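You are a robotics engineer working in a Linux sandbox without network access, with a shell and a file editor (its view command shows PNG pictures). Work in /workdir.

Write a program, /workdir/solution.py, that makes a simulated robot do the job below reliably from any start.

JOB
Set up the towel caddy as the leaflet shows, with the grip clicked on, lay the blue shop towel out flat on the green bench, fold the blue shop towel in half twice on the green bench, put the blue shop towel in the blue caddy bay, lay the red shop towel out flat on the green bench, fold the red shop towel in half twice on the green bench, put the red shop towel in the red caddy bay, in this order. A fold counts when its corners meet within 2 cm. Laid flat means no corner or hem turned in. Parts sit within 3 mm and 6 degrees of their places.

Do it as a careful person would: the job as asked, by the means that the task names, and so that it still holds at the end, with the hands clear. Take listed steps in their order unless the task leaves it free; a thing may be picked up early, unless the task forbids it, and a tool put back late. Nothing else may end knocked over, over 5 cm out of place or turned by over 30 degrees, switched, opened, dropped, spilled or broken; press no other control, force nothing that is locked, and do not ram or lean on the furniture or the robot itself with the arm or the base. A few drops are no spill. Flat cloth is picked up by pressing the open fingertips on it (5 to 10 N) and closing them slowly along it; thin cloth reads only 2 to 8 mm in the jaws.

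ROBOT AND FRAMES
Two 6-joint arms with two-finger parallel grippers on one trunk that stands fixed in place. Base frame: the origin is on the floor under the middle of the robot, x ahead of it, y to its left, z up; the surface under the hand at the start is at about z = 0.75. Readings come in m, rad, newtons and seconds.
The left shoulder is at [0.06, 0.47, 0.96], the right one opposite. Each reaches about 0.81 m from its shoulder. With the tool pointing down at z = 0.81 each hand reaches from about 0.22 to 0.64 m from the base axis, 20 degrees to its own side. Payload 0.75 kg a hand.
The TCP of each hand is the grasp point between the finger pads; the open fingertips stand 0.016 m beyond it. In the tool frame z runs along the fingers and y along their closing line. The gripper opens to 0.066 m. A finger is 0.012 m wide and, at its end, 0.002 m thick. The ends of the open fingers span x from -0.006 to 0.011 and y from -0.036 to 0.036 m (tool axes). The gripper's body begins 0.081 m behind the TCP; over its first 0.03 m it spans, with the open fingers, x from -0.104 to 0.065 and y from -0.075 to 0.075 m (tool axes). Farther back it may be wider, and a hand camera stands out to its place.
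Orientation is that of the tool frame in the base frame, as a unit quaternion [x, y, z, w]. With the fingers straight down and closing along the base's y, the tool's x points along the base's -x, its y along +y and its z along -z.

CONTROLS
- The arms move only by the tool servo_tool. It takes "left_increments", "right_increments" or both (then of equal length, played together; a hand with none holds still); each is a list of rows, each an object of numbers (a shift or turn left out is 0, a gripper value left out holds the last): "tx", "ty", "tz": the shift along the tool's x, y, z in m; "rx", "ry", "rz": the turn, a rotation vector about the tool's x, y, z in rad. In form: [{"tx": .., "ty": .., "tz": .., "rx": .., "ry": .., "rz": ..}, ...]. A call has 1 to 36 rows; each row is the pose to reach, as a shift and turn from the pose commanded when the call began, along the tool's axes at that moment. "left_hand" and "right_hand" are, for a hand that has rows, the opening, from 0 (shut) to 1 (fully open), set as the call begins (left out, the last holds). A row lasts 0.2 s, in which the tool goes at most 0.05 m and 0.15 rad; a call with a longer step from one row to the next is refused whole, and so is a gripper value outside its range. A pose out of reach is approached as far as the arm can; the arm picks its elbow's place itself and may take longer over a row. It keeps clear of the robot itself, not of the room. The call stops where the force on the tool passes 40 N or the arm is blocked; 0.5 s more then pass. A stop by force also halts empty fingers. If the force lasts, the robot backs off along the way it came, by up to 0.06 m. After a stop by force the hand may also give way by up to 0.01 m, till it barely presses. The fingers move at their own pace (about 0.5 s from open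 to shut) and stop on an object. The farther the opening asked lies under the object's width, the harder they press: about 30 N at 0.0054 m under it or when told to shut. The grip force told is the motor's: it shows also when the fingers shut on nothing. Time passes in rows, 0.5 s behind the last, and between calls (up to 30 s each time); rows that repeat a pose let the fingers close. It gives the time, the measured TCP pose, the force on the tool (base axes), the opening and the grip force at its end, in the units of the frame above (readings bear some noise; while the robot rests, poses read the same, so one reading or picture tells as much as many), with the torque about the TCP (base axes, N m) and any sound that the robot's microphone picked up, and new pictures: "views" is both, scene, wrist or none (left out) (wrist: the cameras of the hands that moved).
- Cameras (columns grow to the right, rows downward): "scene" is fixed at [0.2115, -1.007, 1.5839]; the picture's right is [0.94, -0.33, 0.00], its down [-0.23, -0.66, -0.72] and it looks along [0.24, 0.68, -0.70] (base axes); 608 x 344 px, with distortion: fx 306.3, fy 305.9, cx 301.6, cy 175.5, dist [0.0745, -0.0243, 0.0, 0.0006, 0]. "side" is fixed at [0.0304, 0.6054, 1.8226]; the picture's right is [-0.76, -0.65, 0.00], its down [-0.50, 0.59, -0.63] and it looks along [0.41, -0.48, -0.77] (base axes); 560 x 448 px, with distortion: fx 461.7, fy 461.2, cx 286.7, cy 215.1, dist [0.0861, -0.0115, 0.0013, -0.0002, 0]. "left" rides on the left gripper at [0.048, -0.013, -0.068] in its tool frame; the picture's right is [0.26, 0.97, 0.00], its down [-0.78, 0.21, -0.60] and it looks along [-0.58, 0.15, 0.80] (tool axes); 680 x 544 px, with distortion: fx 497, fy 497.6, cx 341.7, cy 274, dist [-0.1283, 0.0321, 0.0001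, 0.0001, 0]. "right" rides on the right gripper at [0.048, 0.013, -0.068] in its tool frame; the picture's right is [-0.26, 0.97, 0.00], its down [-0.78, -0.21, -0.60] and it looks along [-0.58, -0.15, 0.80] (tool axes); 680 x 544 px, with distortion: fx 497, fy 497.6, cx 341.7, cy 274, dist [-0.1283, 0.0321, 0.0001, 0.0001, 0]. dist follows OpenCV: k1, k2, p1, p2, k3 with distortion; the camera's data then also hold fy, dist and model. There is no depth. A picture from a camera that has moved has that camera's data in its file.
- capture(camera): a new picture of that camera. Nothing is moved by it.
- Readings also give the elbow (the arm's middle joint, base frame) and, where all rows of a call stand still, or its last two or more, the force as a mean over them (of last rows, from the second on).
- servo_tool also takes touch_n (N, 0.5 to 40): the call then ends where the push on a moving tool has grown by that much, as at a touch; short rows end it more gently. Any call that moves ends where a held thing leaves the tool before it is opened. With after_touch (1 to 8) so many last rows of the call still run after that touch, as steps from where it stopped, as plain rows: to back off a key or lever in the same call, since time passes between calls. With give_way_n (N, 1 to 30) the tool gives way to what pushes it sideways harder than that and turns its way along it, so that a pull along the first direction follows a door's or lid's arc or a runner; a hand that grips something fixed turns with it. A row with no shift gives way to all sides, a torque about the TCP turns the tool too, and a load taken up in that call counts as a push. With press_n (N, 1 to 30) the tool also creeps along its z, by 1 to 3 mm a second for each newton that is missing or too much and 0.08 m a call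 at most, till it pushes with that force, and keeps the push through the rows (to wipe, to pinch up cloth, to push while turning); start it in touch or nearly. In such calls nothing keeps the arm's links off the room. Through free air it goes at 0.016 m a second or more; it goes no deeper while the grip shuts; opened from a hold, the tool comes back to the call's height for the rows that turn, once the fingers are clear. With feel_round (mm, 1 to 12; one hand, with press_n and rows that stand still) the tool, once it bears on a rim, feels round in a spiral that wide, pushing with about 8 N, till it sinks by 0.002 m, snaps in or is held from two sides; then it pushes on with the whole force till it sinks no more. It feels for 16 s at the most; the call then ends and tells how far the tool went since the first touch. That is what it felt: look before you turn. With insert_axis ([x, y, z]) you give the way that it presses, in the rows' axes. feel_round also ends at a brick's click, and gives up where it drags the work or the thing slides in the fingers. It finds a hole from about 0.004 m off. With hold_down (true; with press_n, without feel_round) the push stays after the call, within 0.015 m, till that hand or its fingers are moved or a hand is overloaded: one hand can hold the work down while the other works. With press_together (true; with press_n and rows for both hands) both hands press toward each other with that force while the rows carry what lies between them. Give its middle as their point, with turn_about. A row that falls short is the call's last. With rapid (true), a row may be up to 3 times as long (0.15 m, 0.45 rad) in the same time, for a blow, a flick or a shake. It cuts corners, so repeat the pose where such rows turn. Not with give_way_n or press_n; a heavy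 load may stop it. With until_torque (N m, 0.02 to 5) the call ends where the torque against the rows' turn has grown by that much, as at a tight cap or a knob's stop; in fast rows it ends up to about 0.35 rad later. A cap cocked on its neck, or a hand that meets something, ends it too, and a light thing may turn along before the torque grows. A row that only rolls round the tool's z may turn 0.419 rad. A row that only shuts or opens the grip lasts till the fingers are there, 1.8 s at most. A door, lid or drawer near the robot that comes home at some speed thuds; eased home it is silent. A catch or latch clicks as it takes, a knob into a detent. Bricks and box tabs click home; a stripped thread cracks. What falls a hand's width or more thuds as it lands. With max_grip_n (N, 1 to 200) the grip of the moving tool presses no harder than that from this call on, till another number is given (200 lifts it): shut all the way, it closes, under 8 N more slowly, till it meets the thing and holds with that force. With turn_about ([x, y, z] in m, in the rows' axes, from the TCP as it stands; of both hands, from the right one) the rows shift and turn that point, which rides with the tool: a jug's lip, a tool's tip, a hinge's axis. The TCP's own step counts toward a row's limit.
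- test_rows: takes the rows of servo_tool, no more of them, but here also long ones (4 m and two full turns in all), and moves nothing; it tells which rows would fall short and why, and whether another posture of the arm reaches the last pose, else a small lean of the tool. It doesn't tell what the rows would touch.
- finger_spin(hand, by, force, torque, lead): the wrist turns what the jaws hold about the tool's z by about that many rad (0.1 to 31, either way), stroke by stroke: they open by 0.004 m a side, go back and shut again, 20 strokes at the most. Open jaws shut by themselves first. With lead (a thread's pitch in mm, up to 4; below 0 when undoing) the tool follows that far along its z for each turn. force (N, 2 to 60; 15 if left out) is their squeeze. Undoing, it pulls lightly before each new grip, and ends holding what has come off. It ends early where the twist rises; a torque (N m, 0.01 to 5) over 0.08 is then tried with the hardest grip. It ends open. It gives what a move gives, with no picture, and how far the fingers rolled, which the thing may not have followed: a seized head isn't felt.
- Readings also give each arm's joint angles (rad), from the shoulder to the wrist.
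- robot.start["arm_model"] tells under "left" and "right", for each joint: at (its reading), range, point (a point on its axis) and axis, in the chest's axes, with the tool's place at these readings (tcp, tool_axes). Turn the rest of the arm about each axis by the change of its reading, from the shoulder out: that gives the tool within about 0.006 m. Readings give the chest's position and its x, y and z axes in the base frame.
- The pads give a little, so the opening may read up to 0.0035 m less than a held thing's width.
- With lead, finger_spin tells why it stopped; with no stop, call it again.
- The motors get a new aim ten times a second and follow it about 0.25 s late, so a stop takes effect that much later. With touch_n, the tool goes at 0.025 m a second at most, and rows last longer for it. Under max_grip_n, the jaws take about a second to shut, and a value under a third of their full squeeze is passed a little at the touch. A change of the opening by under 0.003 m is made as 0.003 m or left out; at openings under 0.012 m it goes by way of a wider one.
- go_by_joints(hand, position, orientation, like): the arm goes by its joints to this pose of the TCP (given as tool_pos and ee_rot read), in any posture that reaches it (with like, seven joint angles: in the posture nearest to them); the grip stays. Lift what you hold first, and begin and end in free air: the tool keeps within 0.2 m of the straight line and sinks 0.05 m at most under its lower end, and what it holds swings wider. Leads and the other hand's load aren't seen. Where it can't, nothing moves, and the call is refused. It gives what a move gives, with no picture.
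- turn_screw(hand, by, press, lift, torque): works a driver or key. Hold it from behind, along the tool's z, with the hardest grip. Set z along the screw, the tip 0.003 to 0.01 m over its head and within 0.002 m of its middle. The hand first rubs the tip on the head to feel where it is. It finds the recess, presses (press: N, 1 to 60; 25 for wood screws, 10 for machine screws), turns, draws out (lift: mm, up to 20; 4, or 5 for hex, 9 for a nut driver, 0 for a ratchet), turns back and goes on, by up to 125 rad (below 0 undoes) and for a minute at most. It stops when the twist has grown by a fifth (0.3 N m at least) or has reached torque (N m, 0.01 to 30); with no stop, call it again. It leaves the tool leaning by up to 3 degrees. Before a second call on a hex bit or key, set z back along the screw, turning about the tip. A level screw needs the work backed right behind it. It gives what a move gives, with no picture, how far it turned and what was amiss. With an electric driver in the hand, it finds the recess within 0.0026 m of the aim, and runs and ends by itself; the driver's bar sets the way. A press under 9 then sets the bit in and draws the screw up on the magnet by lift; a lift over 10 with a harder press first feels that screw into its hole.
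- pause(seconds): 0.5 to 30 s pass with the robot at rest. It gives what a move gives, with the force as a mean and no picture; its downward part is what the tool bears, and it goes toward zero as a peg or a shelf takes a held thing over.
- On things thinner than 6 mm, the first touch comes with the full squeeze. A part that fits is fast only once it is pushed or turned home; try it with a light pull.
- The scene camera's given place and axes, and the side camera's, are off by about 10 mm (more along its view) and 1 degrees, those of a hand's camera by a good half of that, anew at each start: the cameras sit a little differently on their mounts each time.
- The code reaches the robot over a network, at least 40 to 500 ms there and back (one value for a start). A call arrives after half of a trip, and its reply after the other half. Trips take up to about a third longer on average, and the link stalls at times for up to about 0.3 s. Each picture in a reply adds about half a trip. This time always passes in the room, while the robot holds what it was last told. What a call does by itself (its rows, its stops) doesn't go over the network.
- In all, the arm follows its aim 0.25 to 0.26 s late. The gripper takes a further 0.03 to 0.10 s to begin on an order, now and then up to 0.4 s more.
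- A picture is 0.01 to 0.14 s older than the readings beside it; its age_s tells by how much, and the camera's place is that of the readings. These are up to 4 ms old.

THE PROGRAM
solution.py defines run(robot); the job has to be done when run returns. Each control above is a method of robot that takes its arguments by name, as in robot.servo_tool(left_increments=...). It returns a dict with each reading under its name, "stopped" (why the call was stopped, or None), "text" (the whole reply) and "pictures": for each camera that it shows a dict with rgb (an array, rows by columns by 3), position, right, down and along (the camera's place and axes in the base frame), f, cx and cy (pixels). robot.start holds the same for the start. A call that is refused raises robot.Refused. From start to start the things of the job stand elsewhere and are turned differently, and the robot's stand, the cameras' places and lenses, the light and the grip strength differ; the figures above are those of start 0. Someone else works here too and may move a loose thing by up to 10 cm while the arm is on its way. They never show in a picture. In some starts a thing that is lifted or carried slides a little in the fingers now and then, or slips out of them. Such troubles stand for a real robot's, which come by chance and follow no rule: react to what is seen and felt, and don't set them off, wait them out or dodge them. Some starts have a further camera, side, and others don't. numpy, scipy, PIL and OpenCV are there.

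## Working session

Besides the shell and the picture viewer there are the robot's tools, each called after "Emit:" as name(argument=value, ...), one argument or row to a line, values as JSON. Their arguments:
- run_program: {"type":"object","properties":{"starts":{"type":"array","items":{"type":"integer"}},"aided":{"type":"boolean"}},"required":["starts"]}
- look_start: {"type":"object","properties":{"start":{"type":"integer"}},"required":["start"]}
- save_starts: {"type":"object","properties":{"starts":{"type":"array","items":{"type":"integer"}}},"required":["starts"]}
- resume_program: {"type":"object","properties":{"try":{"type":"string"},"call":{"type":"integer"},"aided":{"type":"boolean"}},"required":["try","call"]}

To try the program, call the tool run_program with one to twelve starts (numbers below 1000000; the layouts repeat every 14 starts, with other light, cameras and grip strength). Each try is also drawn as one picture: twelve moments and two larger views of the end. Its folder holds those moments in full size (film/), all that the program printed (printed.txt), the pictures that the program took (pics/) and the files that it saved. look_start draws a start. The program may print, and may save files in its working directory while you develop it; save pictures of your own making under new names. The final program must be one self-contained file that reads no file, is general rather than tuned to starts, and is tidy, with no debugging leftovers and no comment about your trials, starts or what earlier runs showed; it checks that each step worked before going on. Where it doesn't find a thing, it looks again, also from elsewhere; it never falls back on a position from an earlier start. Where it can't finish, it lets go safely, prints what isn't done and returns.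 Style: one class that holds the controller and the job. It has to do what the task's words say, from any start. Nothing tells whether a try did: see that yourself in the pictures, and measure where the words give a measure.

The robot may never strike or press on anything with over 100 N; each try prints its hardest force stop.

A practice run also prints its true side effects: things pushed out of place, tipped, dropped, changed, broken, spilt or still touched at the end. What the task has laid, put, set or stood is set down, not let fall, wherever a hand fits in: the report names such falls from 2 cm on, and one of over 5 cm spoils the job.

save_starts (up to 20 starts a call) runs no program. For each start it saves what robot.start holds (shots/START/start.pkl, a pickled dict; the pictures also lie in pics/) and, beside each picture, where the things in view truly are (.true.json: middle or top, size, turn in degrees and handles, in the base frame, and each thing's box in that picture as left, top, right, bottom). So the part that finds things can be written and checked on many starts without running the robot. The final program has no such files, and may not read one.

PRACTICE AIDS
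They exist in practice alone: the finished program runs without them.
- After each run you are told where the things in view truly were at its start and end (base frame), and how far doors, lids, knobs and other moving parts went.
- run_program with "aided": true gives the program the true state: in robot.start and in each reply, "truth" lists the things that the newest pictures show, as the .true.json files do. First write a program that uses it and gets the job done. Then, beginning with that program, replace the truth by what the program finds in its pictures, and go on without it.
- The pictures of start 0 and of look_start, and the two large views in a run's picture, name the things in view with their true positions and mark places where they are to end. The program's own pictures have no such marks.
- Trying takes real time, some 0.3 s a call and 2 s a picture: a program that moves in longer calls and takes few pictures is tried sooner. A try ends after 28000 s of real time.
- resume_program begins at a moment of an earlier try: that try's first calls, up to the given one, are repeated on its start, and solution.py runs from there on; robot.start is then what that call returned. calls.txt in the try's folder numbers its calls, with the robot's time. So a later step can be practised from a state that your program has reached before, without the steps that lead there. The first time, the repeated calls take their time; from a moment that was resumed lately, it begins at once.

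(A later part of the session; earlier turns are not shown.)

```bash
cd /workdir; cat devrun.py; cat solution.py; cat runs/058_start35/log.txt | cut -c1-250
```

```text
import sys,pickle,time,os; sys.path.insert(0,'/workdir')
from job import *
del run
import job
np.set_printoptions(linewidth=200,suppress=True,precision=4,legacy='1.25')
r=np.radians
SKIP=('left_','right_','chest','time_s','stops so','left joints allow','right joints allow')
class Counting:
    """robot proxy that counts calls"""
    def __init__(s,robot,n=0): s._r=robot; s.n=n; s.start=robot.start; s.Refused=robot.Refused; s.truth=None; s.t=0
    def __getattr__(s,k):
        f=getattr(s._r,k)
        def g(*a,**kw):
            s.n+=1; o=f(*a,**kw)
            if o.get('truth'): s.truth=o['truth']
            s.t=o.get('time_s',s.t)
            odd=[l[:400] for l in o.get('text','').split('\n') if l and not l.startswith(SKIP)]
            if odd and k not in ('capture','test_rows'): print(f'[{s.n}] TEXT',odd,file=open('log.txt','a'))
            return o
        return g
def tidy(x):
    if isinstance(x,np.ndarray): return tidy(x.tolist())
    if isinstance(x,(list,tuple)): return [tidy(y) for y in x]
    if isinstance(x,dict): return {k:tidy(y) for k,y in x.items()}
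    if isinstance(x,(float,np.floating)): return float(f'{x:.3g}') if abs(x)<1 and abs(x)>=5e-4 else round(float(x),1)
    return x
class Dev(TowelJob):
    def log(s,*a):
        with open('log.txt','a') as f: print(f'[{s.robot.n} {s.robot.t:.0f}s]',*map(tidy,a),file=f)
    def save(s,name):
        d={k:v for k,v in s.__dict__.items() if k not in ('robot','state')}
        pickle.dump((d,s.robot.n),open(name+'.pkl','wb')); s.log('saved',name,'call',s.robot.n,time.strftime('%H:%M:%S'))
    @classmethod
    def load(c,robot,f):
        d,n=pickle.load(open(f,'rb')); s=c.__new__(c); s.chance=np.random.default_rng(0); s.__dict__.update(d); s.robot=Counting(robot,n); s.state=robot.start; return s
    def follow(s,paths,*a,**k):
        o=super().follow(paths,*a,**k)
        m={h:gap(p[-1],s.pose(h)) for h,p in paths.items()}
        if o or any(np.abs(x[:3]).max()>.005 for x in m.values()): s.log('MISS',o,{h:(x[:3]*1000).round().tolist() for h,x in m.items()})
        return o
    def rel(s,pose):
        p=compose(invert(s.caddy),pose); return (p[0]*1000).round(1).tolist(),np.degrees(turn_of(p[1])).round(1).tolist()
    def txt(s): return txt(s)
    def seen(s,towel,views):
        t=s.robot.truth and s.true(towel.colour+' shop towel'); q=s.quad_of(towel)
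        s.log('SEEN',towel.colour,'area',towel.area/SIDE**2,'sides',(q.sides*1000).round().astype(int),'blur',q.blurs.round(1),'doubt',[round(c.doubt,1) for c in s.corners_of(towel)[:5]],
              'TRUE',t and ((np.array(t['own_corners'])*1000-[0,0,750]).round().astype(int),t['lies_open'],t['top_z'],'maxd',round(1000*max(np.linalg.norm(np.subtract(a,b)) for a in t['own_corners'] for b in t['own_corners']))))
        cv2.imwrite(f'o_{s.robot.n:03d}.png',draw_towel(s,towel,views,t)); return towel
    def truth(s,tag):
        if not s.robot.truth: return
        s.robot.capture(camera='side' if s.has_side else 'scene')
        c=getattr(s,'colour','blue'); t=s.true(c+' shop towel')
        if t:
            C=np.array(t['own_corners'])*1000-[0,0,750]
            s.log('TRUE',tag,C.round().astype(int),t['lies_open'],t['top_z'],'maxd',round(max(np.linalg.norm(a-b) for a in C for b in C)))
    has_side=False
    def find_towel(s,c,*a): s.colour=c; return super().find_towel(c,*a)
    def mark(s,part): s.save(getattr(part,'name',part).replace(' ','_'))
    def look(s,hand):
        v=super().look(hand); os.makedirs('views',exist_ok=True)
        pickle.dump((strip(v),s.caddy,getattr(s,'held',None),s.robot.truth),open(f'views/{s.robot.n:03d}.pkl','wb')); return v
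    def true(s,name):
        T=s.robot.truth; T=T['things'] if isinstance(T,dict) else T
        for t in T:
            if t['name']==name: return t
import traceback
def guarded(f):
    def run(robot):
        try: f(robot)
        except Exception:
            open('log.txt','a').write(traceback.format_exc()); print('FAILED see log')
    return run
def tw(s,c='blue',cam='side'):
    o=s.robot.capture(camera=cam); t=s.true(c+' shop towel')
    s.log(c,t and (t['own_corners'],t['lies_open'],t['top_z'])); return t
def tip_pose(point,R,h=0.0):
    return (at(point,h)-R@[0.0039,0,0.0155],R)
def pinch(s,grips,opening=0.5,force=7,**kw):
    s.move({h:(p[0]+0.03*UP,p[1]) for h,p in grips.items()},grip={h:opening for h in grips})
    paths={h:[(p[0]+z*UP,p[1]) for z in (0.018,0.008,0.002,0,0,0,0)] for h,p in grips.items()}
    s.follow(paths,forces={h:np.outer([0,0,0,.4,.8,1,1],-force*UP) for h in grips})
    for h in grips: s.log(h,'pressed',gap(grips[h],s.pose(h))*1000,s.state[h+'_contact_force'])
    s.hold(list(grips),1,grip={h:0 for h in grips},**kw)
    for h in grips: s.log(h,'shut',gap(grips[h],s.pose(h))*1000,s.width(h),s.state[h+'_gripper_force'])
def ortho(views,centre,half=0.24,step=0.0008,h=0.001):
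    G=grid(np.array(centre[:2])-half,np.array(centre[:2])+half,step,h); acc=0; w=0
    for v in views:
        px=pixels_of(v,G); m=(sample(v.masks['seen'],px)>0.99)*(1.0 if v is views[0] else 1e-3)+1e-7; acc=acc+sample(v.rgb,px)*m[...,None]; w=w+m
    return np.ascontiguousarray(np.clip(acc/w[...,None],0,255).astype(np.uint8)[::-1,::-1,::-1])
def snap(s,hand,centre,c='blue',d=0.42,half=0.24,two=False):
    centre=at(centre,0); V=[]
    for spin in (3,-1.5 if hand=='right' else 1.5)[:1+two]:
        s.jump(hand,s.vantage(hand,centre,d,(0,0),spin)); V.append(s.look(hand))
    step=half/300; im=ortho(V,centre,half,step); t=s.robot.truth and s.true(c+' shop towel')
    if t:
        s.log(c,t['own_corners'],t['lies_open'],t['top_z'])
        for k,p in enumerate(t['own_corners']):
            u=(int((centre[1]+half-p[1])/step),int((centre[0]+half-p[0])/step)); cv2.circle(im,u,3,(0,255,255),1); cv2.putText(im,str(k),(u[0]+6,u[1]),0,0.4,(0,255,255))
    cv2.imwrite(f'o_{s.robot.n:03d}.png',im); return t
def corners(s,c='blue'):
    C=np.array(s.true(c+' shop towel')['own_corners']); C[:,2]=.75; return C
def two(x,z,half,yc=0.0,lean=0,pitch=10):
    """both hands holding a hem along y, closing along x; lean>0: fingers point to +x. x,z are of the fingertips"""
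    out={}
    for h,sd in (('left',1),('right',-1)):
        R=turn([0,-r(lean),0])@hand_down(-sd*np.pi/2,r(pitch)); out[h]=tip_pose([x,yc+sd*half],R,z)
    return out
def seq(*L): return {h:[l[h] for l in L] for h in L[0]}
def hemgrips(A,B,inward,inset=0.016,w=0.03,out=0.004,pitch=10):
    """A left corner, B right corner"""
    G={}; e=unit(B-A); n=np.cross(UP,e); n*=np.sign(n@inward)
    for h,P,d in (('left',A,e),('right',B,-e)):
        G[h]=tip_pose(P+d*inset+n*(w/2-out),hand_down(bearing(d),r(pitch)))
    return G
def scoop(s,h,edge_pt,n,R0,w=0.036,out=0.008,tilt=0,force=4,steps=4,still=1.0,log=True):
    """edge_pt on the hem, n inward. R0 vertical hand with tool y along +-n. tilt>0: fingers point inward."""
    R=turn(np.cross(n,UP)*r(tilt))@R0; y=R[:,1]*np.sign(R[:,1]@n)
    def at_width(wk):
        outer=at(edge_pt,0)+n*(-out+(w-wk)*(0.5+0.5*still)*np.cos(r(tilt)))
        return (outer+y*wk/2-R@[.0039,0,.0155]+UP*.002*np.sin(r(tilt)),R)
    P=at_width(w); s.jump(h,(P[0]+.08*UP,R)); s.move({h:(P[0]+0.03*UP,R)},grip={h:w/JAW})
    s.follow({h:[(P[0]+z*UP,R) for z in (0.018,0.008,0.002,0,0,0)]},forces={h:np.outer([0,0,0,.4,.8,1],-force*UP)})
    s.log('pressed',gap(P,s.pose(h))[:3]*1000)
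    if log: s.look(h)
    for wk in np.linspace(w,0.006,steps+1)[1:]:
        P=at_width(wk); s.follow({h:[P]},forces={h:-force*UP},grip={h:wk/JAW if wk>.0061 else 0},max_grip_n=30)
        if log and wk<w*.6 and wk>.0061: s.look(h)
    s.log('shut',gap(P,s.pose(h))[:3]*1000,s.width(h),s.state[h+'_gripper_force'])
    if log: s.look(h)
    return P
def tip_of(P): return P[0]+P[1]@[.0039,0,.0155]
def arc(P,d,D,lean=0,end=.008,pitch=0):
    out=[]
    for f,hh in ((.1,.11),(.3,.29),(.5,.40),(.7,.31),(.87,.16),(.97,.05),(1,0)):
        R=turn(np.cross(UP,d)*r(lean)*max(0,2*f-1))@P[1]@turn([0,-r(pitch)*min(1,2*f),0])
        out.append(tip_pose(tip_of(P)+d*D*f,R,hh*D+end*f))
    return out
def aim(s,hand,target,d,az,tilt,spin0=None):
    """tool pose whose camera looks at target from distance d, looking toward bearing az, tilt from vertical"""
    arm=s.arms[hand]; best=None
    for spin in sorted(np.arange(-3.1,3.15,.15),key=lambda a:abs(wrap(a-(spin0 or 0)))):
        R=turn(-tilt*heading(az+np.pi/2))@turn([0,0,az+spin+np.pi/2])@np.diag([1.,-1,-1])
        P=compose((target-d*R[:,2],R),invert(arm.mount)); q=s.posture(hand,P,.1)
        body=P[0]+np.array(list(itertools.product((-.105,.07),(-.075,.075),(-.081,-.14))))@P[1].T
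        tips=P[0]+np.array([[0,.036,.016],[0,-.036,.016]])@P[1].T
        if q is not None and s.clear_of_room(P) and body[:,2].min()>.835 and tips[:,2].min()>.80 and P[0][0]>.2: return P
def strip(v):
    import copy; w=copy.copy(v); w.rgb=np.clip(v.rgb,0,255).astype(np.uint8); w.masks={'seen':v.masks['seen']>0}; return w
def txt(s): return [l[:200] for l in s.state['text'].split('\n') if l and not l.startswith(SKIP)]
def cp(s,u,v,z,yaw=0,pitch=0):
    R=hand_down(r(yaw),r(pitch)); return compose(s.caddy,(np.array([u,v,z])/1000-R@[.0039,0,.0155],R))
def where(s,h='right'): return (tip_of(compose(invert(s.caddy),s.pose(h)))*1000).round(1)
def tr(s,*names):
    s.robot.capture(camera='side')
    for n in names:
        t=s.true(n); c=s.true('towel caddy'); s.log(n,t and ((np.array(t['centre'])-[*c['centre'][:2],.75])@turn([0,0,r(c['yaw']+90)])*1000,t['yaw']-c['yaw'],t['tilt'],t['foot_top_z']),c['centre'],c['yaw'])
X=np.array([1.,0,0]); Y=np.array([0,1.,0])
def pat(s,h,p,force=8,yaw=0,pitch=0,z=.002):
    P=tip_pose(p,hand_down(r(yaw),r(pitch)),z)
    s.jump(h,raised(P,.07)); s.move({h:raised(P,.03)},grip={h:0})
    s.follow({h:[raised(P,z) for z in (.018,.008,.002,0,0,0,0)]},forces={h:np.outer([0,0,0,.4,.8,1,1],-force*UP)})
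    s.log('pat',gap(P,s.pose(h))[:3]*1000); s.move({h:raised(P,.07)})
def cs(s,c='blue'):
    t=tw(s,c); C=np.array(t['own_corners']); return C
def slide(s,h,p0,yaw0,p1,yaw1,force=3,n=14,opening=1.0,z=.002):
    P=tip_pose(p0,hand_down(r(yaw0)),z); Q=tip_pose(p1,hand_down(r(yaw1)),z)
    s.jump(h,raised(P,.07)); s.move({h:raised(P,.03)},grip={h:opening})
    s.follow({h:[raised(P,z) for z in (.018,.008,.002,0,0)]},forces={h:np.outer([0,0,0,.5,1],-force*UP)})
    s.log('down',gap(P,s.pose(h))[:3]*1000)
    s.follow({h:[blend(P,Q,k/n) for k in range(1,n+1)]+[Q]},forces={h:-force*UP})
    s.log('slid',gap(Q,s.pose(h))*1000); s.move({h:raised(Q,.07)})
def low(point,R,h=0.0):
    """tool pose with the fingertips' middle over point and their lowest corner at height h"""
    P=tip_pose(point,R,h); return raised(P,.005*abs(R[2,0]))
def scoop2(s,G,n,w=0.036,out=0.008,tilt=4,force=4,steps=4,jump=True):
    """G: hand -> (point on hem, R0)"""
    def at_width(h,wk):
        R=turn(np.cross(n,UP)*r(tilt))@G[h][1]
        return low(G[h][0]+n*(-out+w-wk/2),R,wk/2*np.sin(r(tilt)))
    P={h:at_width(h,w) for h in G}
    if jump:
        for h in G: s.jump(h,nudge(P[h],np.r_[0,.03*(1 if h=='left' else -1),.08,0,0,0]))
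    s.move({h:raised(P[h],.03) for h in G},grip={h:w/JAW for h in G})
    s.follow({h:[raised(P[h],z) for z in (0.018,0.008,0.002,0,0,0)] for h in G},forces={h:np.outer([0,0,0,.4,.8,1],-force*UP) for h in G})
    s.log('pressed',[gap(P[h],s.pose(h))[:3]*1000 for h in G])
    for wk in np.linspace(w,0.006,steps+1)[1:]:
        P={h:at_width(h,wk) for h in G}; s.follow({h:[P[h]] for h in G},forces={h:-force*UP for h in G},grip={h:wk/JAW if wk>.0061 else 0 for h in G},max_grip_n=30)
    s.hold(list(G),2)
    s.log('shut',[(gap(P[h],s.pose(h))[:3]*1000,s.width(h)) for h in G])
    return P
def arc2(P,T,lean=20,end=.008,shape=((.1,.11),(.3,.29),(.5,.40),(.7,.31),(.87,.16),(.97,.05),(1,0))):
    a=tip_of(P); d=np.r_[(T-a)[:2],0]; D=np.linalg.norm(d)
    return [low(a+d*f,turn(np.cross(UP,d/D)*r(lean)*max(0,2*f-1))@P[1],hh*D+end*f) for f,hh in shape]
def views3(s,c=(.41,-.02),d=.42):
    V=[]
    for h,L in (('left',(((-.3,.5),2.0),((-.35,-.45),0.5))),('right',(((-.3,-.5),-2.0),))):
        for slant,spin in L:
            P=s.vantage(h,at(c,0),d,slant,spin)
            s.log(h,slant,spin,P is not None and (compose(P,s.arms[h].mount)[0]))
            if P is not None and s.try_jump(h,P): V.append(s.look(h))
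        s.park(h)
    return V
def views3(s,c=(.41,-.02),d=.43,h='left',park=True):
    V=[]
    for slant,spin in (((.3,.6),2.5),((-.6,.25),-1.0),((-.1,-.45),1.5)):
        P=s.vantage(h,at(c,0),d,slant,spin)
        s.log(h,slant,spin,P is not None and (compose(P,s.arms[h].mount)[0]-at(c,0)))
        if P is not None and s.try_jump(h,P): V.append(s.look(h))
    if park: s.park(h)
    step=.25/300; im=ortho(V,at(c,0),.25,step); t=tw(s)
    cv2.imwrite(f'o_{s.robot.n:03d}.png',im)
    return V,t
def cpinch(s,G,w=.026,inset=.018,pitch=15,force=6):
    """G: hand->(corner, inward angle)"""
    P={h:low(np.array([*c[:2],0])+inset*heading(a),hand_down(a,r(pitch))) for h,(c,a) in G.items()}
    for h in P: s.jump(h,raised(P[h],.09))
    pinch(s,P,w/JAW,force=force,max_grip_n=30)
    return P
def both(x,z,half,yaw,pitch=10,yc=-.02):
    return {h:tip_pose([x,yc+sd*half],hand_down(-sd*r(yaw),r(pitch)),z) for h,sd in (('left',1),('right',-1))}

def draw_towel(s,towel,views,t=None,half=.2):
    c=towel.centre; step=half/200; im=ortho(views[::-1],c,half,step); im=np.clip(im*1.25,0,255).astype(np.uint8)
    uv=lambda p:(int(round((c[1]+half-p[1])/step-1)),int(round((c[0]+half-p[0])/step-1)))
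    cols=cv2.applyColorMap(np.clip(towel.blur/7*255,0,255).astype(np.uint8)[:,None],cv2.COLORMAP_JET)[:,0]
    for p,q in list(zip(towel.outline,cols))[::5]: cv2.circle(im,uv(p),0,q.tolist(),-1)
    for k in s.corners_of(towel)[:5]:
        if k.doubt<5: u=uv(k.point); cv2.putText(im,f'{k.doubt:.1f}',(u[0]+4,u[1]+14),0,.4,(255,255,255))
    for k,p in enumerate(t['own_corners'] if t else []):
        u=uv(p); cv2.circle(im,u,3,(0,255,255),1); cv2.putText(im,str(k),(u[0]+5,u[1]-3),0,0.35,(0,255,255))
    cv2.putText(im,f'{c[0]:.2f},{c[1]:.2f}'+(f' {t["lies_open"]}' if t else ''),(5,392),0,.4,(255,255,255))
    return im
def tc(s,c='blue',tag=''):
    s.robot.capture(camera='side' if 'side' in s.robot.start.get('pictures',{'side':1}) or True else 'scene'); t=s.true(c+' shop towel')
    s.log('TRUE',tag,t and ((np.array(t['own_corners'])*1000-[0,0,750]).round().astype(int),t['lies_open'],t['top_z'])); return t and np.array(t['own_corners'])
def iron(s,grips,inside=.036,reach=.058,tilt=-.03,force=3,steps=5,jump=False):
    def poses(w): return {h:s.hem_pose(g,inside-w/2,w/2*np.sin(abs(tilt)),tilt) for h,g in grips.items()}
    P=poses(.004)
    if jump:
        mid=np.mean([p[0] for p in P.values()],0)
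        for h,p in P.items(): s.jump(h,(p[0]+.09*UP+.03*unit(p[0]-mid),p[1]))
    s.move({h:raised(p,.04) for h,p in P.items()},grip=dict.fromkeys(P,0.0))
    s.touch_down(P,force)
    for w in np.linspace(.004,reach,steps+1)[1:]:
        s.follow({h:[p] for h,p in poses(w).items()},forces=dict.fromkeys(P,-force*UP),grip=dict.fromkeys(P,w/JAW))
    s.hold(list(P),1)
    s.log('ironed',[(gap(poses(reach)[h],s.pose(h))[:3]*1000,s.width(h)) for h in P])
    s.move({h:s.pose(h)[0]+.08*UP for h in P},speed=.15)
def midpinch(s,towel,spots,pitch,bite=.030,force=7):
    P={h:fingertips_over(p,hand_down(bearing(a),pitch),.001) for h,(p,a) in spots.items()}
    s.approach(towel,P,bite/JAW); s.touch_down(P,force)
    s.hold(list(P),2,grip=dict.fromkeys(P,0.0),max_grip_n=30)
    s.log('pinched',[(gap(P[h],s.pose(h))[:3]*1000,s.width(h)) for h in P]); return P
DRAPE=[(0.0,.150),(.04,.135),(.09,.11),(.14,.07),(.19,.03),(.23,.006)]
def drape(s,P,start,way,half=None,shape=DRAPE,c='blue'):
    """P poses; start: middle point where the lay begins; way: unit direction"""
    mid=np.mean([fingertips_of(p) for p in P.values()],0)
    def at_(pt,z): return {h:fingertips_over(at(pt,0)+fingertips_of(p)-mid,p[1],z) for h,p in P.items()}
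    s.carry(seq(at_(mid,.06),at_(mid,shape[0][1]),at_(start,shape[0][1])),.12); s.hold(list(P),2); tc(s,c,'hanging')
    s.carry(seq(*[at_(np.array(start)+d*np.array(way),z) for d,z in shape[1:]]),.12); tc(s,c,'laid')
    s.log('width',[s.width(h) for h in P]); s.let_go(list(P)); tc(s,c,'released')
def prep(s):
    n=unit([1,1,0])
    g=SimpleNamespace(point=at((.293,-.134),0),inward=n,along=np.cross(UP,n),pitch=0.0)
    s.park('left')
    iron(s,{'right':g},inside=.045,reach=.064,tilt=-.015,jump=True); s.hold(['right'],grip={'right':1.0})
    towel=s.find_towel('blue',WORK)
    C=s.quad_of(towel).corners; o=np.argsort(C[:,0]); near=C[o[:2]]; far=C[o[2:]]; near=near[np.argsort(-near[:,1])]; far=far[np.argsort(-far[:,1])]
    M=near+unit(far-near)*.137; e=unit(M[1]-M[0])
    P=midpinch(s,towel,{'left':(M[0]+.02*e,e),'right':(M[1]-.02*e,-e)},.2)
    drape(s,P,(.50,-.02),(-1,0),shape=[(0.0,.150),(.035,.135),(.08,.11),(.125,.07),(.17,.03),(.21,.006)])
    towel=s.find_towel('blue',(.36,-.02)); s.mark('fold1'); return towel
def quad4(s,towel):
    C=s.quad_of(towel).corners; o=np.argsort(C[:,0]); near=C[o[:2]]; far=C[o[2:]]; return near[np.argsort(-near[:,1])],far[np.argsort(-far[:,1])]
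def iron2(s,pair,centre,turnby=.6):
    G={}
    for h,p,q in zip(HANDS,pair,pair[::-1]):
        e=unit(q-p); n=np.cross(UP,e); n*=np.sign(n@(centre-p)); inward=unit(n*np.cos(turnby)+e*np.sin(turnby)); along=unit(e-(e@inward)*inward)
        G[h]=SimpleNamespace(point=p+.003*along,inward=inward,along=along,pitch=0.1 if p[0]<.45 else .35)
    iron(s,G,inside=.048,reach=.064,tilt=-.015,jump=True); s.hold(HANDS,grip=dict.fromkeys(HANDS,1.0))
SHALLOW=[(0.0,.142),(.02,.127),(.07,.115),(.12,.10),(.165,.075),(.21,.04),(.245,.006)]
def drape2(s,P,start,way,lean,shape,c='blue'):
    mid=np.mean([fingertips_of(p) for p in P.values()],0); T=turn(lean*np.cross(UP,[*way,0]))
    def at_(pt,z,R): return {h:fingertips_over(at(pt,0)+fingertips_of(p)-mid,R@p[1],z) for h,p in P.items()}
    I=np.eye(3)
    s.carry(seq(at_(mid,.06,I),at_(mid,shape[0][1],I),at_(start,shape[0][1],T)),.12); s.hold(list(P),2); tc(s,c,'hanging')
    s.carry(seq(*[at_(np.array(start)+d*np.array(way),z,T) for d,z in shape[1:]]),.12); tc(s,c,'laid')
    s.log('width',[s.width(h) for h in P],[s.joints(h) for h in P])
    s.follow({h:[s.arms[h].goal]*3 for h in P},grip=dict.fromkeys(P,.25))
    s.move({h:[s.pose(h)[0]-.05*s.pose(h)[1][:,2],s.pose(h)[0]-.05*s.pose(h)[1][:,2]+.06*UP] for h in P},speed=.12)
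    s.hold(list(P),grip=dict.fromkeys(P,1.0)); tc(s,c,'released')
def axis_of(s,towel):
    C=s.quad_of(towel).corners; d=np.roll(C,-1,0)-C; k=np.argmax(np.abs(d[:,1])); a=unit(d[k]-d[k-2]); a=np.cross(a,UP); return C.mean(0),a*np.sign(a[0])
def stow2(s,towel,c='blue',force=7):
    m,a=axis_of(s,towel); s.survey(BAY_VIEWS[c][:1])
    P=midpinch(s,towel,{'right':(at(m,.004),a)},0,bite=.066,force=force); tc(s,c,'pinched'); s.look('right')
    B=lambda z:compose(s.caddy,fingertips_at((LABELS[c],0,z),hand_down(0.0)))
    s.carry({'right':[raised(P['right'],.11),B(.115)]},.1); tc(s,c,'over bay'); s.look('right'); s.log(s.width('right'))
    s.move({'right':B(.04)},.08); s.touch_down({'right':B(.011)},3); tc(s,c,'down')
    for w in (.3,.55,.8,1): s.follow({'right':[B(.011)]},forces={'right':-3*UP},grip={'right':w})
    s.hold(['right'],1); tc(s,c,'spread')
    s.move({'right':B(.12)},.1); s.log('stowed',s.is_stowed(c))
import sys; sys.path.insert(0,'/workdir')
from exp4 import *
@guarded
def run(robot):
    s=resumed(robot,'054_start35/pinched')
    A=[(.25,.14,.8),(.265,.122,.8),(.31,.109,.8),(.355,.094,.7),(.385,.065,.5),(.40,.035,.3),(.41,.015,.2)]
    s.lay('A',A); s.jerk('A',[(.40,.015,.2),(.40,.015,.2),(.51,.015,.2),(.53,.012,.1),(.53,.012,.1)])
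    s.lay('B',A[:3]); s.jerk('B',[(.42,.05,.5),(.50,.015,.2),(.53,.012,.1),(.53,.012,.1)])
    s.lay('C',A[:4]); s.jerk('C',[(.47,.03,.3),(.52,.012,.1),(.53,.012,.1)])
    s.lay('D',A[:2]); s.jerk('D',[(.39,.08,.7),(.50,.02,.3),(.53,.012,.1),(.53,.012,.1)])
    s.lay('E',[(.25,.14,.8),(.26,.115,.8),(.30,.09,.8),(.33,.06,.6),(.35,.025,.3),(.365,.012,.2)])
    s.jerk('E',[(.35,.02,.2),(.35,.02,.2),(.488,.012,.2),(.53,.012,.1),(.53,.012,.1)])
    s.let_go(HANDS,.25); s.rep('released')
[329 0s] LAY A [0.8, 0.8, 0.8, 0.7, 0.5, 0.3, 0.2]
[332 484s] REP A hang back -2 along [5,11,28] y [1,6,-6] z [30,24,35,39] max 30
[334 487s] REP A 6 back 88 along [15,16,17] y [2,9,7] z [1,1,3,7] max 19
[335 489s] JERK A None [0.2, 0.2, 0.2, 0.1, 0.1] 1.9 [0.003, 0.0038]
[336 489s] REP A jerked back 88 along [15,17,18] y [3,9,8] z [1,1,3,7] max 21
[336 489s] LAY B [0.8, 0.8, 0.8]
[339 495s] REP B hang back -1 along [1,8,25] y [1,5,-5] z [31,23,34,39] max 29
[341 497s] REP B 2 back 14 along [20,22,21] y [-5,2,-5] z [1,1,2,7] max 22
[342 498s] JERK B None [0.5, 0.2, 0.1, 0.1] 1.7 [0.003, 0.0038]
[343 498s] REP B jerked back 90 along [16,15,17] y [2,9,8] z [1,1,3,7] max 20
[343 498s] LAY C [0.8, 0.8, 0.8, 0.7]
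[346 504s] REP C hang back 1 along [2,9,24] y [-1,4,-7] z [29,21,32,38] max 28
[348 506s] REP C 3 back 47 along [15,17,11] y [0,8,0] z [2,1,1,3] max 19
[349 507s] JERK C None [0.3, 0.1, 0.1] 1.3 [0.003, 0.0034]
[350 507s] REP C jerked back 89 along [16,17,16] y [2,10,7] z [1,1,4,6] max 20
[350 507s] LAY D [0.8, 0.8]
[353 512s] REP D hang back 3 along [0,8,23] y [0,4,-7] z [29,21,31,38] max 29
[355 513s] REP D 1 back 1 along [0,7,26] y [0,4,-7] z [10,2,13,20] max 32
[356 515s] MISS None {'left': [-8.0, 1.0, 4.0], 'right': [-2.0, -2.0, 2.0]}
[356 515s] JERK D None [0.7, 0.25, 0.1, 0.1] 1.8 [0.003, 0.0034]
[357 515s] REP D jerked back 85 along [15,15,15] y [0,9,6] z [1,1,4,6] max 18
[357 515s] LAY E [0.8, 0.8, 0.8, 0.6, 0.3, 0.2]
[360 520s] REP E hang back 3 along [0,7,27] y [0,4,-8] z [31,21,32,41] max 35
[362 523s] REP E 5 back 89 along [17,23,27] y [1,8,7] z [1,1,1,6] max 28
[363 525s] MISS None {'left': [1.0, 1.0, 2.0], 'right': [-7.0, 1.0, 3.0]}
[363 525s] JERK E None [0.2, 0.2, 0.2, 0.1, 0.1] 2.0 [0.003, 0.0034]
[364 525s] REP E jerked back 91 along [17,23,27] y [2,10,9] z [1,1,1,5] max 29
[365 526s] MISS None {'left': [1.0, -1.0, 1.0], 'right': [-6.0, 1.0, 2.0]}
[368 529s] REP released back 95 along [16,22,25] y [3,10,10] z [1,1,1,7] max 28
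```

```bash
cd /workdir; cat t20.py; for k in 44 45 46 48; do echo "== $k"; awk '/STATE red/{f=1} f' runs/055_start$k/log.txt | cut -c1-260 | sed -n 1,22p; ls runs/055_start$k/views | tr '\n' ' ' | cut -c1-400; echo; done
```

```text
from dev import *
import sys
def tiles(run,n,colour,half=.15,size=500):
    fs=[f for f in sorted(glob.glob(f'runs/{run}/views/*.pkl')) if int(f[-7:-4])<=n][-3:]
    V=[pickle.load(open(f,'rb')) for f in fs]
    T=V[-1][3]; T=T['things'] if isinstance(T,dict) else T
    t=[t for t in T if t['name']==colour+' shop towel'][0]; C=np.array(t['own_corners']); c=at(t['centre'],.005); out=[]
    for v,*_ in V:
        g=np.linspace(half,-half,size); P=c+g[None,:,None]*[0,1,0]+g[:,None,None]*[1,0,0]
        px=pixels_of(v,P).astype(np.float32); im=cv2.remap(v.rgb,px[...,0],px[...,1],cv2.INTER_CUBIC)
        im=np.clip(im.astype(float)*1.4,0,255).astype(np.uint8)[:,:,::-1].copy()
        for k,p in enumerate(C):
            u=(int((c[1]+half-p[1])/half/2*size),int((c[0]+half-p[0])/half/2*size)); cv2.circle(im,u,3,(0,255,255),1); cv2.putText(im,str(k),(u[0]+5,u[1]),0,.5,(0,255,255))
        out.append(im)
    return out
if __name__=='__main__':
    ims=[];labs=[]
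    for a in sys.argv[1:]:
        run,n,c=a.split(':'); ims+=tiles(run,int(n),c); labs+=[a]*3
    mont(ims,'v/a.png',3,1,labs)
== 44
[73 130s] STATE red None
[73 130s] saved red_73 call 73 23:36:25
[76 134s] unmoved 2312 0.0 3207 0.0
[79 139s] towed [[[0.172, -2.3, 1.1], [482.7, 405.3, 751.2]]]
[87 150s] SEEN red area 0.317 sides [210, 153, 118, 135] blur [4.0, 11.4, 9.2, 1.6] doubt [0.2, 1.5, 1.5, 1.6, 2.6] TRUE [[[404, 211, 2], [458, 225, 1], [589, 319, 1], [487, 410, 1]], 0.32, 0.799, 'maxd', 216]
[90 153s] unmoved 6182 0.0 0 0
[92 156s] MISS None {'left': [-3.0, 1.0, -5.0]}
[95 159s] slide left 13 0.0 0.0 0.000919
[105 180s] SEEN red area 0.378 sides [214, 131, 151, 181] blur [4.1, 9.7, 2.2, 2.7] doubt [0.6, 0.7, 1.9, 2.4, 2.7] TRUE [[[324, -99, 1], [363, -78, 1], [555, 26, 10], [395, 110, 1]], 0.38, 0.794, 'maxd', 263]
[105 180s] STATE red None
[105 180s] saved red_105 call 105 23:37:43
[105 180s] pairs [[2.4, [0.393, 0.108], [0.324, -0.0973]], [4.1, [0.393, 0.108], [0.553, 0.0294]], [4.4, [0.354, 0.0785], [0.324, -0.0973]]]
[109 186s] unmoved 2339 0.0 2943 0.0
[110 186s] unmoved 1872 0.000534 3102 0.0
[113] TEXT ['stopped in row 1 (right hand): the force on the tool passed its limit at 40 N (the readings are from after the stop); the commanded pose is now the measured one']
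[113 191s] pinched [[[0.462, 0.702, 1.7], 0.0, 0.25], [[0.00981, -1.3, 1.2], 0.0016, 0.25]]
[126 210s] SEEN red area 0.375 sides [218, 131, 150, 166] blur [5.0, 9.6, 2.5, 2.5] doubt [0.3, 1.4, 2.4, 2.6, 2.7] TRUE [[[323, -97, 1], [363, -77, 4], [558, 21, 10], [414, 107, 1]], 0.38, 0.794, 'maxd', 263]
[126 210s] STATE red None
[126 210s] saved red_126 call 126 23:38:34
[126 210s] pairs [[3.0, [0.413, 0.105], [0.321, -0.0921]], [3.9, [0.413, 0.105], [0.556, 0.0242]], [4.2, [0.413, 0.105], [0.499, -0.0585]]]
[130 217s] unmoved 2497 0.0 2802 0.0
[131 217s] unmoved 2027 0.0 2962 0.0
003.pkl 005.pkl 007.pkl 009.pkl 011.pkl 013.pkl 015.pkl 017.pkl 019.pkl 022.pkl 024.pkl 026.pkl 028.pkl 030.pkl 032.pkl 035.pkl 037.pkl 039.pkl 041.pkl 043.pkl 045.pkl 048.pkl 057.pkl 059.pkl 061.pkl 063.pkl 065.pkl 067.pkl 069.pkl 071.pkl 073.pkl 076.pkl 083.pkl 085.pkl 087.pkl 090.pkl 100.pkl 103.pkl 105.pkl 109.pkl 110.pkl 121.pkl 124.pkl 126.pkl 130.pkl 131.pkl 140.pkl 143.pkl 145.pkl 149.pkl 

== 45
[73 127s] STATE red None
[73 127s] saved red_73 call 73 23:36:42
[76 131s] unmoved 2371 0.0 3181 0.0
[79 136s] towed [[[-1.3, -2.1, -0.0394], [489.1, 408.2, 751.2]]]
[87 147s] SEEN red area 0.32 sides [212, 151, 118, 136] blur [3.3, 10.6, 9.3, 0.3] doubt [0.1, 1.0, 1.1, 1.4, 2.4] TRUE [[[403, 213, 3], [459, 228, 1], [589, 323, 1], [485, 412, 1]], 0.33, 0.8, 'maxd', 216]
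[90 150s] unmoved 6202 0.0 0 0
[95 156s] slide left 13 0.0 0.0 -0.000539
[105 177s] SEEN red area 0.377 sides [210, 126, 153, 184] blur [4.2, 9.4, 2.7, 0.9] doubt [0.2, 0.8, 1.7, 2.1, 2.2] TRUE [[[318, -97, 1], [355, -78, 1], [546, 29, 10], [382, 109, 1]], 0.38, 0.794, 'maxd', 261]
[105 177s] STATE red None
[105 177s] saved red_105 call 105 23:37:59
[105 177s] pairs [[2.2, [0.384, 0.111], [0.322, -0.0926]], [2.9, [0.384, 0.111], [0.549, 0.035]], [3.8, [0.384, 0.111], [0.499, -0.0493]]]
[109 183s] unmoved 2379 0.0 3027 0.0
[110 183s] unmoved 1961 0.0 3056 0.0
[113 189s] pinched [[[-0.0767, 1.6, -1.3], 0.0019, 0.3], [[2.0, -2.0, 0.316], 0.0019, 0.3]]
[115 192s] taut 101.9 102.7
[116 194s] taut 107.9 109.0
[117 195s] taut 113.9 114.9
[118 196s] taut 119.9 119.8
[119 197s] taut 125.9 123.1
[120 198s] taut 126.0 123.4
[121 200s] hanging 126.0 [0.0015, 0.0018]
[134 223s] SEEN red area 0.95 sides [269, 259, 261, 272] blur [1.4, 0.3, 0.5, 0.4] doubt [0.8, 0.8, 1.0, 2.2, 2.9] TRUE [[[222, -140, 20], [481, -162, 7], [523, 94, 10], [253, 122, 5]], 0.95, 0.773, 'maxd', 381]
003.pkl 005.pkl 007.pkl 009.pkl 011.pkl 013.pkl 015.pkl 017.pkl 019.pkl 022.pkl 024.pkl 026.pkl 028.pkl 030.pkl 032.pkl 035.pkl 037.pkl 039.pkl 041.pkl 043.pkl 045.pkl 048.pkl 057.pkl 059.pkl 061.pkl 063.pkl 065.pkl 067.pkl 069.pkl 071.pkl 073.pkl 076.pkl 083.pkl 085.pkl 087.pkl 090.pkl 100.pkl 103.pkl 105.pkl 109.pkl 110.pkl 129.pkl 132.pkl 134.pkl 137.pkl 140.pkl 142.pkl 146.pkl 147.pkl 159.pkl 

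== 46
[73 129s] STATE red None
[73 129s] saved red_73 call 73 23:36:24
[76 133s] unmoved 2372 0.0 3192 0.0
[79 139s] towed [[[-0.0254, 0.33, -0.807], [488.4, 401.5, 751.2]]]
[87 149s] SEEN red area 0.32 sides [211, 155, 113, 139] blur [2.6, 10.2, 9.7, 0.6] doubt [0.5, 1.0, 1.1, 1.4, 2.6] TRUE [[[404, 212, 3], [459, 227, 1], [589, 322, 1], [486, 413, 1]], 0.32, 0.8, 'maxd', 217]
[90 153s] unmoved 6295 0.0 0 0
[95 159s] slide left 13 0.0 0.0 -0.000663
[105 179s] SEEN red area 0.382 sides [215, 119, 161, 180] blur [3.8, 9.5, 3.1, 3.0] doubt [0.8, 0.8, 1.7, 2.2, 2.6] TRUE [[[322, -96, 1], [360, -77, 1], [550, 32, 12], [390, 115, 1]], 0.38, 0.793, 'maxd', 262]
[105 179s] STATE red None
[105 179s] saved red_105 call 105 23:37:42
[105 179s] pairs [[2.6, [0.394, 0.11], [0.326, -0.0972]], [4.4, [0.353, 0.0813], [0.326, -0.0972]], [4.4, [0.394, 0.11], [0.552, 0.0239]]]
[109 186s] unmoved 2378 0.0 2918 0.0
[110 186s] unmoved 1940 0.0 3025 0.0
[113 195s] pinched [[[-0.889, 0.0646, -0.384], 0.0069, 0.25], [[1.3, -2.3, 0.344], 0.0018, 0.25]]
[114] TEXT ['stopped in row 5 (left hand): the held thing left the tool; the commanded pose is now the measured one']
[114 197s] MISS stopped in row 5 (left hand): the held thing left the tool; the commanded pose is now the measured one {'left': [-59.0, 7.0, -121.0], 'right': [-108.0, 20.0, -124.0]}
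[118 202s] taut 104.2 105.2
[119 203s] taut 110.2 110.3
[120 204s] taut 116.2 116.5
[121 205s] taut 122.2 122.0
[122 206s] taut 126.0 125.7
[123 208s] hanging 126.0 [0.0, 0.0018]
003.pkl 005.pkl 007.pkl 009.pkl 011.pkl 013.pkl 015.pkl 017.pkl 019.pkl 022.pkl 024.pkl 026.pkl 028.pkl 030.pkl 032.pkl 035.pkl 037.pkl 039.pkl 041.pkl 043.pkl 045.pkl 048.pkl 057.pkl 059.pkl 061.pkl 063.pkl 065.pkl 067.pkl 069.pkl 071.pkl 073.pkl 076.pkl 083.pkl 085.pkl 087.pkl 090.pkl 100.pkl 103.pkl 105.pkl 109.pkl 110.pkl 131.pkl 134.pkl 136.pkl 139.pkl 142.pkl 144.pkl 148.pkl 155.pkl 157.pkl 

== 48
[73 118s] STATE red None
[73 118s] saved red_73 call 73 23:36:02
[76 121s] unmoved 2351 0.0 3208 0.0
[79 126s] towed [[[-1.9, -1.1, -0.768], [492.5, 406.5, 751.2]]]
[87 136s] SEEN red area 0.323 sides [212, 152, 116, 138] blur [3.0, 9.7, 10.2, 0.5] doubt [0.2, 0.6, 1.1, 1.2, 2.5] TRUE [[[404, 212, 2], [459, 226, 1], [589, 321, 1], [485, 412, 1]], 0.32, 0.799, 'maxd', 216]
[90 140s] unmoved 6219 0.0 0 0
[92 142s] MISS None {'left': [-4.0, 1.0, -6.0]}
[95 145s] slide left 13 -45.8 0.0 0.0
[105 164s] SEEN red area 0.37 sides [209, 157, 121, 187] blur [3.5, 7.5, 0.7, 1.5] doubt [0.2, 1.2, 1.9, 2.2, 2.4] TRUE [[[280, -12, 1], [322, -24, 1], [532, -79, 10], [467, 93, 1]], 0.38, 0.794, 'maxd', 261]
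[105 164s] STATE red None
[105 164s] saved red_105 call 105 23:37:14
[105 164s] pairs [[2.7, [0.472, 0.0938], [0.288, -0.011]], [2.9, [0.472, 0.0938], [0.536, -0.0807]], [4.0, [0.472, 0.0938], [0.436, -0.102]]]
[109 171s] unmoved 2195 0.0 3116 0.0
[110 171s] unmoved 2066 0.044 2956 0.0
[113 180s] pinched [[[0.0684, 0.36, -1.3], 0.007, 0.25], [[3.8, -2.4, 0.483], 0.0019, 0.3]]
[114] TEXT ['stopped in row 6 (left hand): the held thing left the tool; the commanded pose is now the measured one']
[114 182s] MISS stopped in row 6 (left hand): the held thing left the tool; the commanded pose is now the measured one {'left': [-9.0, 3.0, -138.0], 'right': [-160.0, 90.0, -139.0]}
[118 187s] taut 99.1 100.0
[119 188s] taut 105.1 106.1
[120 189s] taut 111.1 112.2
[121 190s] taut 117.1 118.2
[122 191s] taut 123.1 123.7
003.pkl 005.pkl 007.pkl 009.pkl 011.pkl 013.pkl 015.pkl 017.pkl 019.pkl 022.pkl 024.pkl 026.pkl 028.pkl 030.pkl 032.pkl 035.pkl 037.pkl 039.pkl 041.pkl 043.pkl 045.pkl 048.pkl 057.pkl 059.pkl 061.pkl 063.pkl 065.pkl 067.pkl 069.pkl 071.pkl 073.pkl 076.pkl 083.pkl 085.pkl 087.pkl 090.pkl 100.pkl 103.pkl 105.pkl 109.pkl 110.pkl 132.pkl 135.pkl 137.pkl 140.pkl 143.pkl 145.pkl 149.pkl 158.pkl 161.pkl 
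```

```bash
cd /workdir; python3 t20.py 055_start45:105:red 055_start46:105:red 055_start48:105:red
```

```text
(no output)
```

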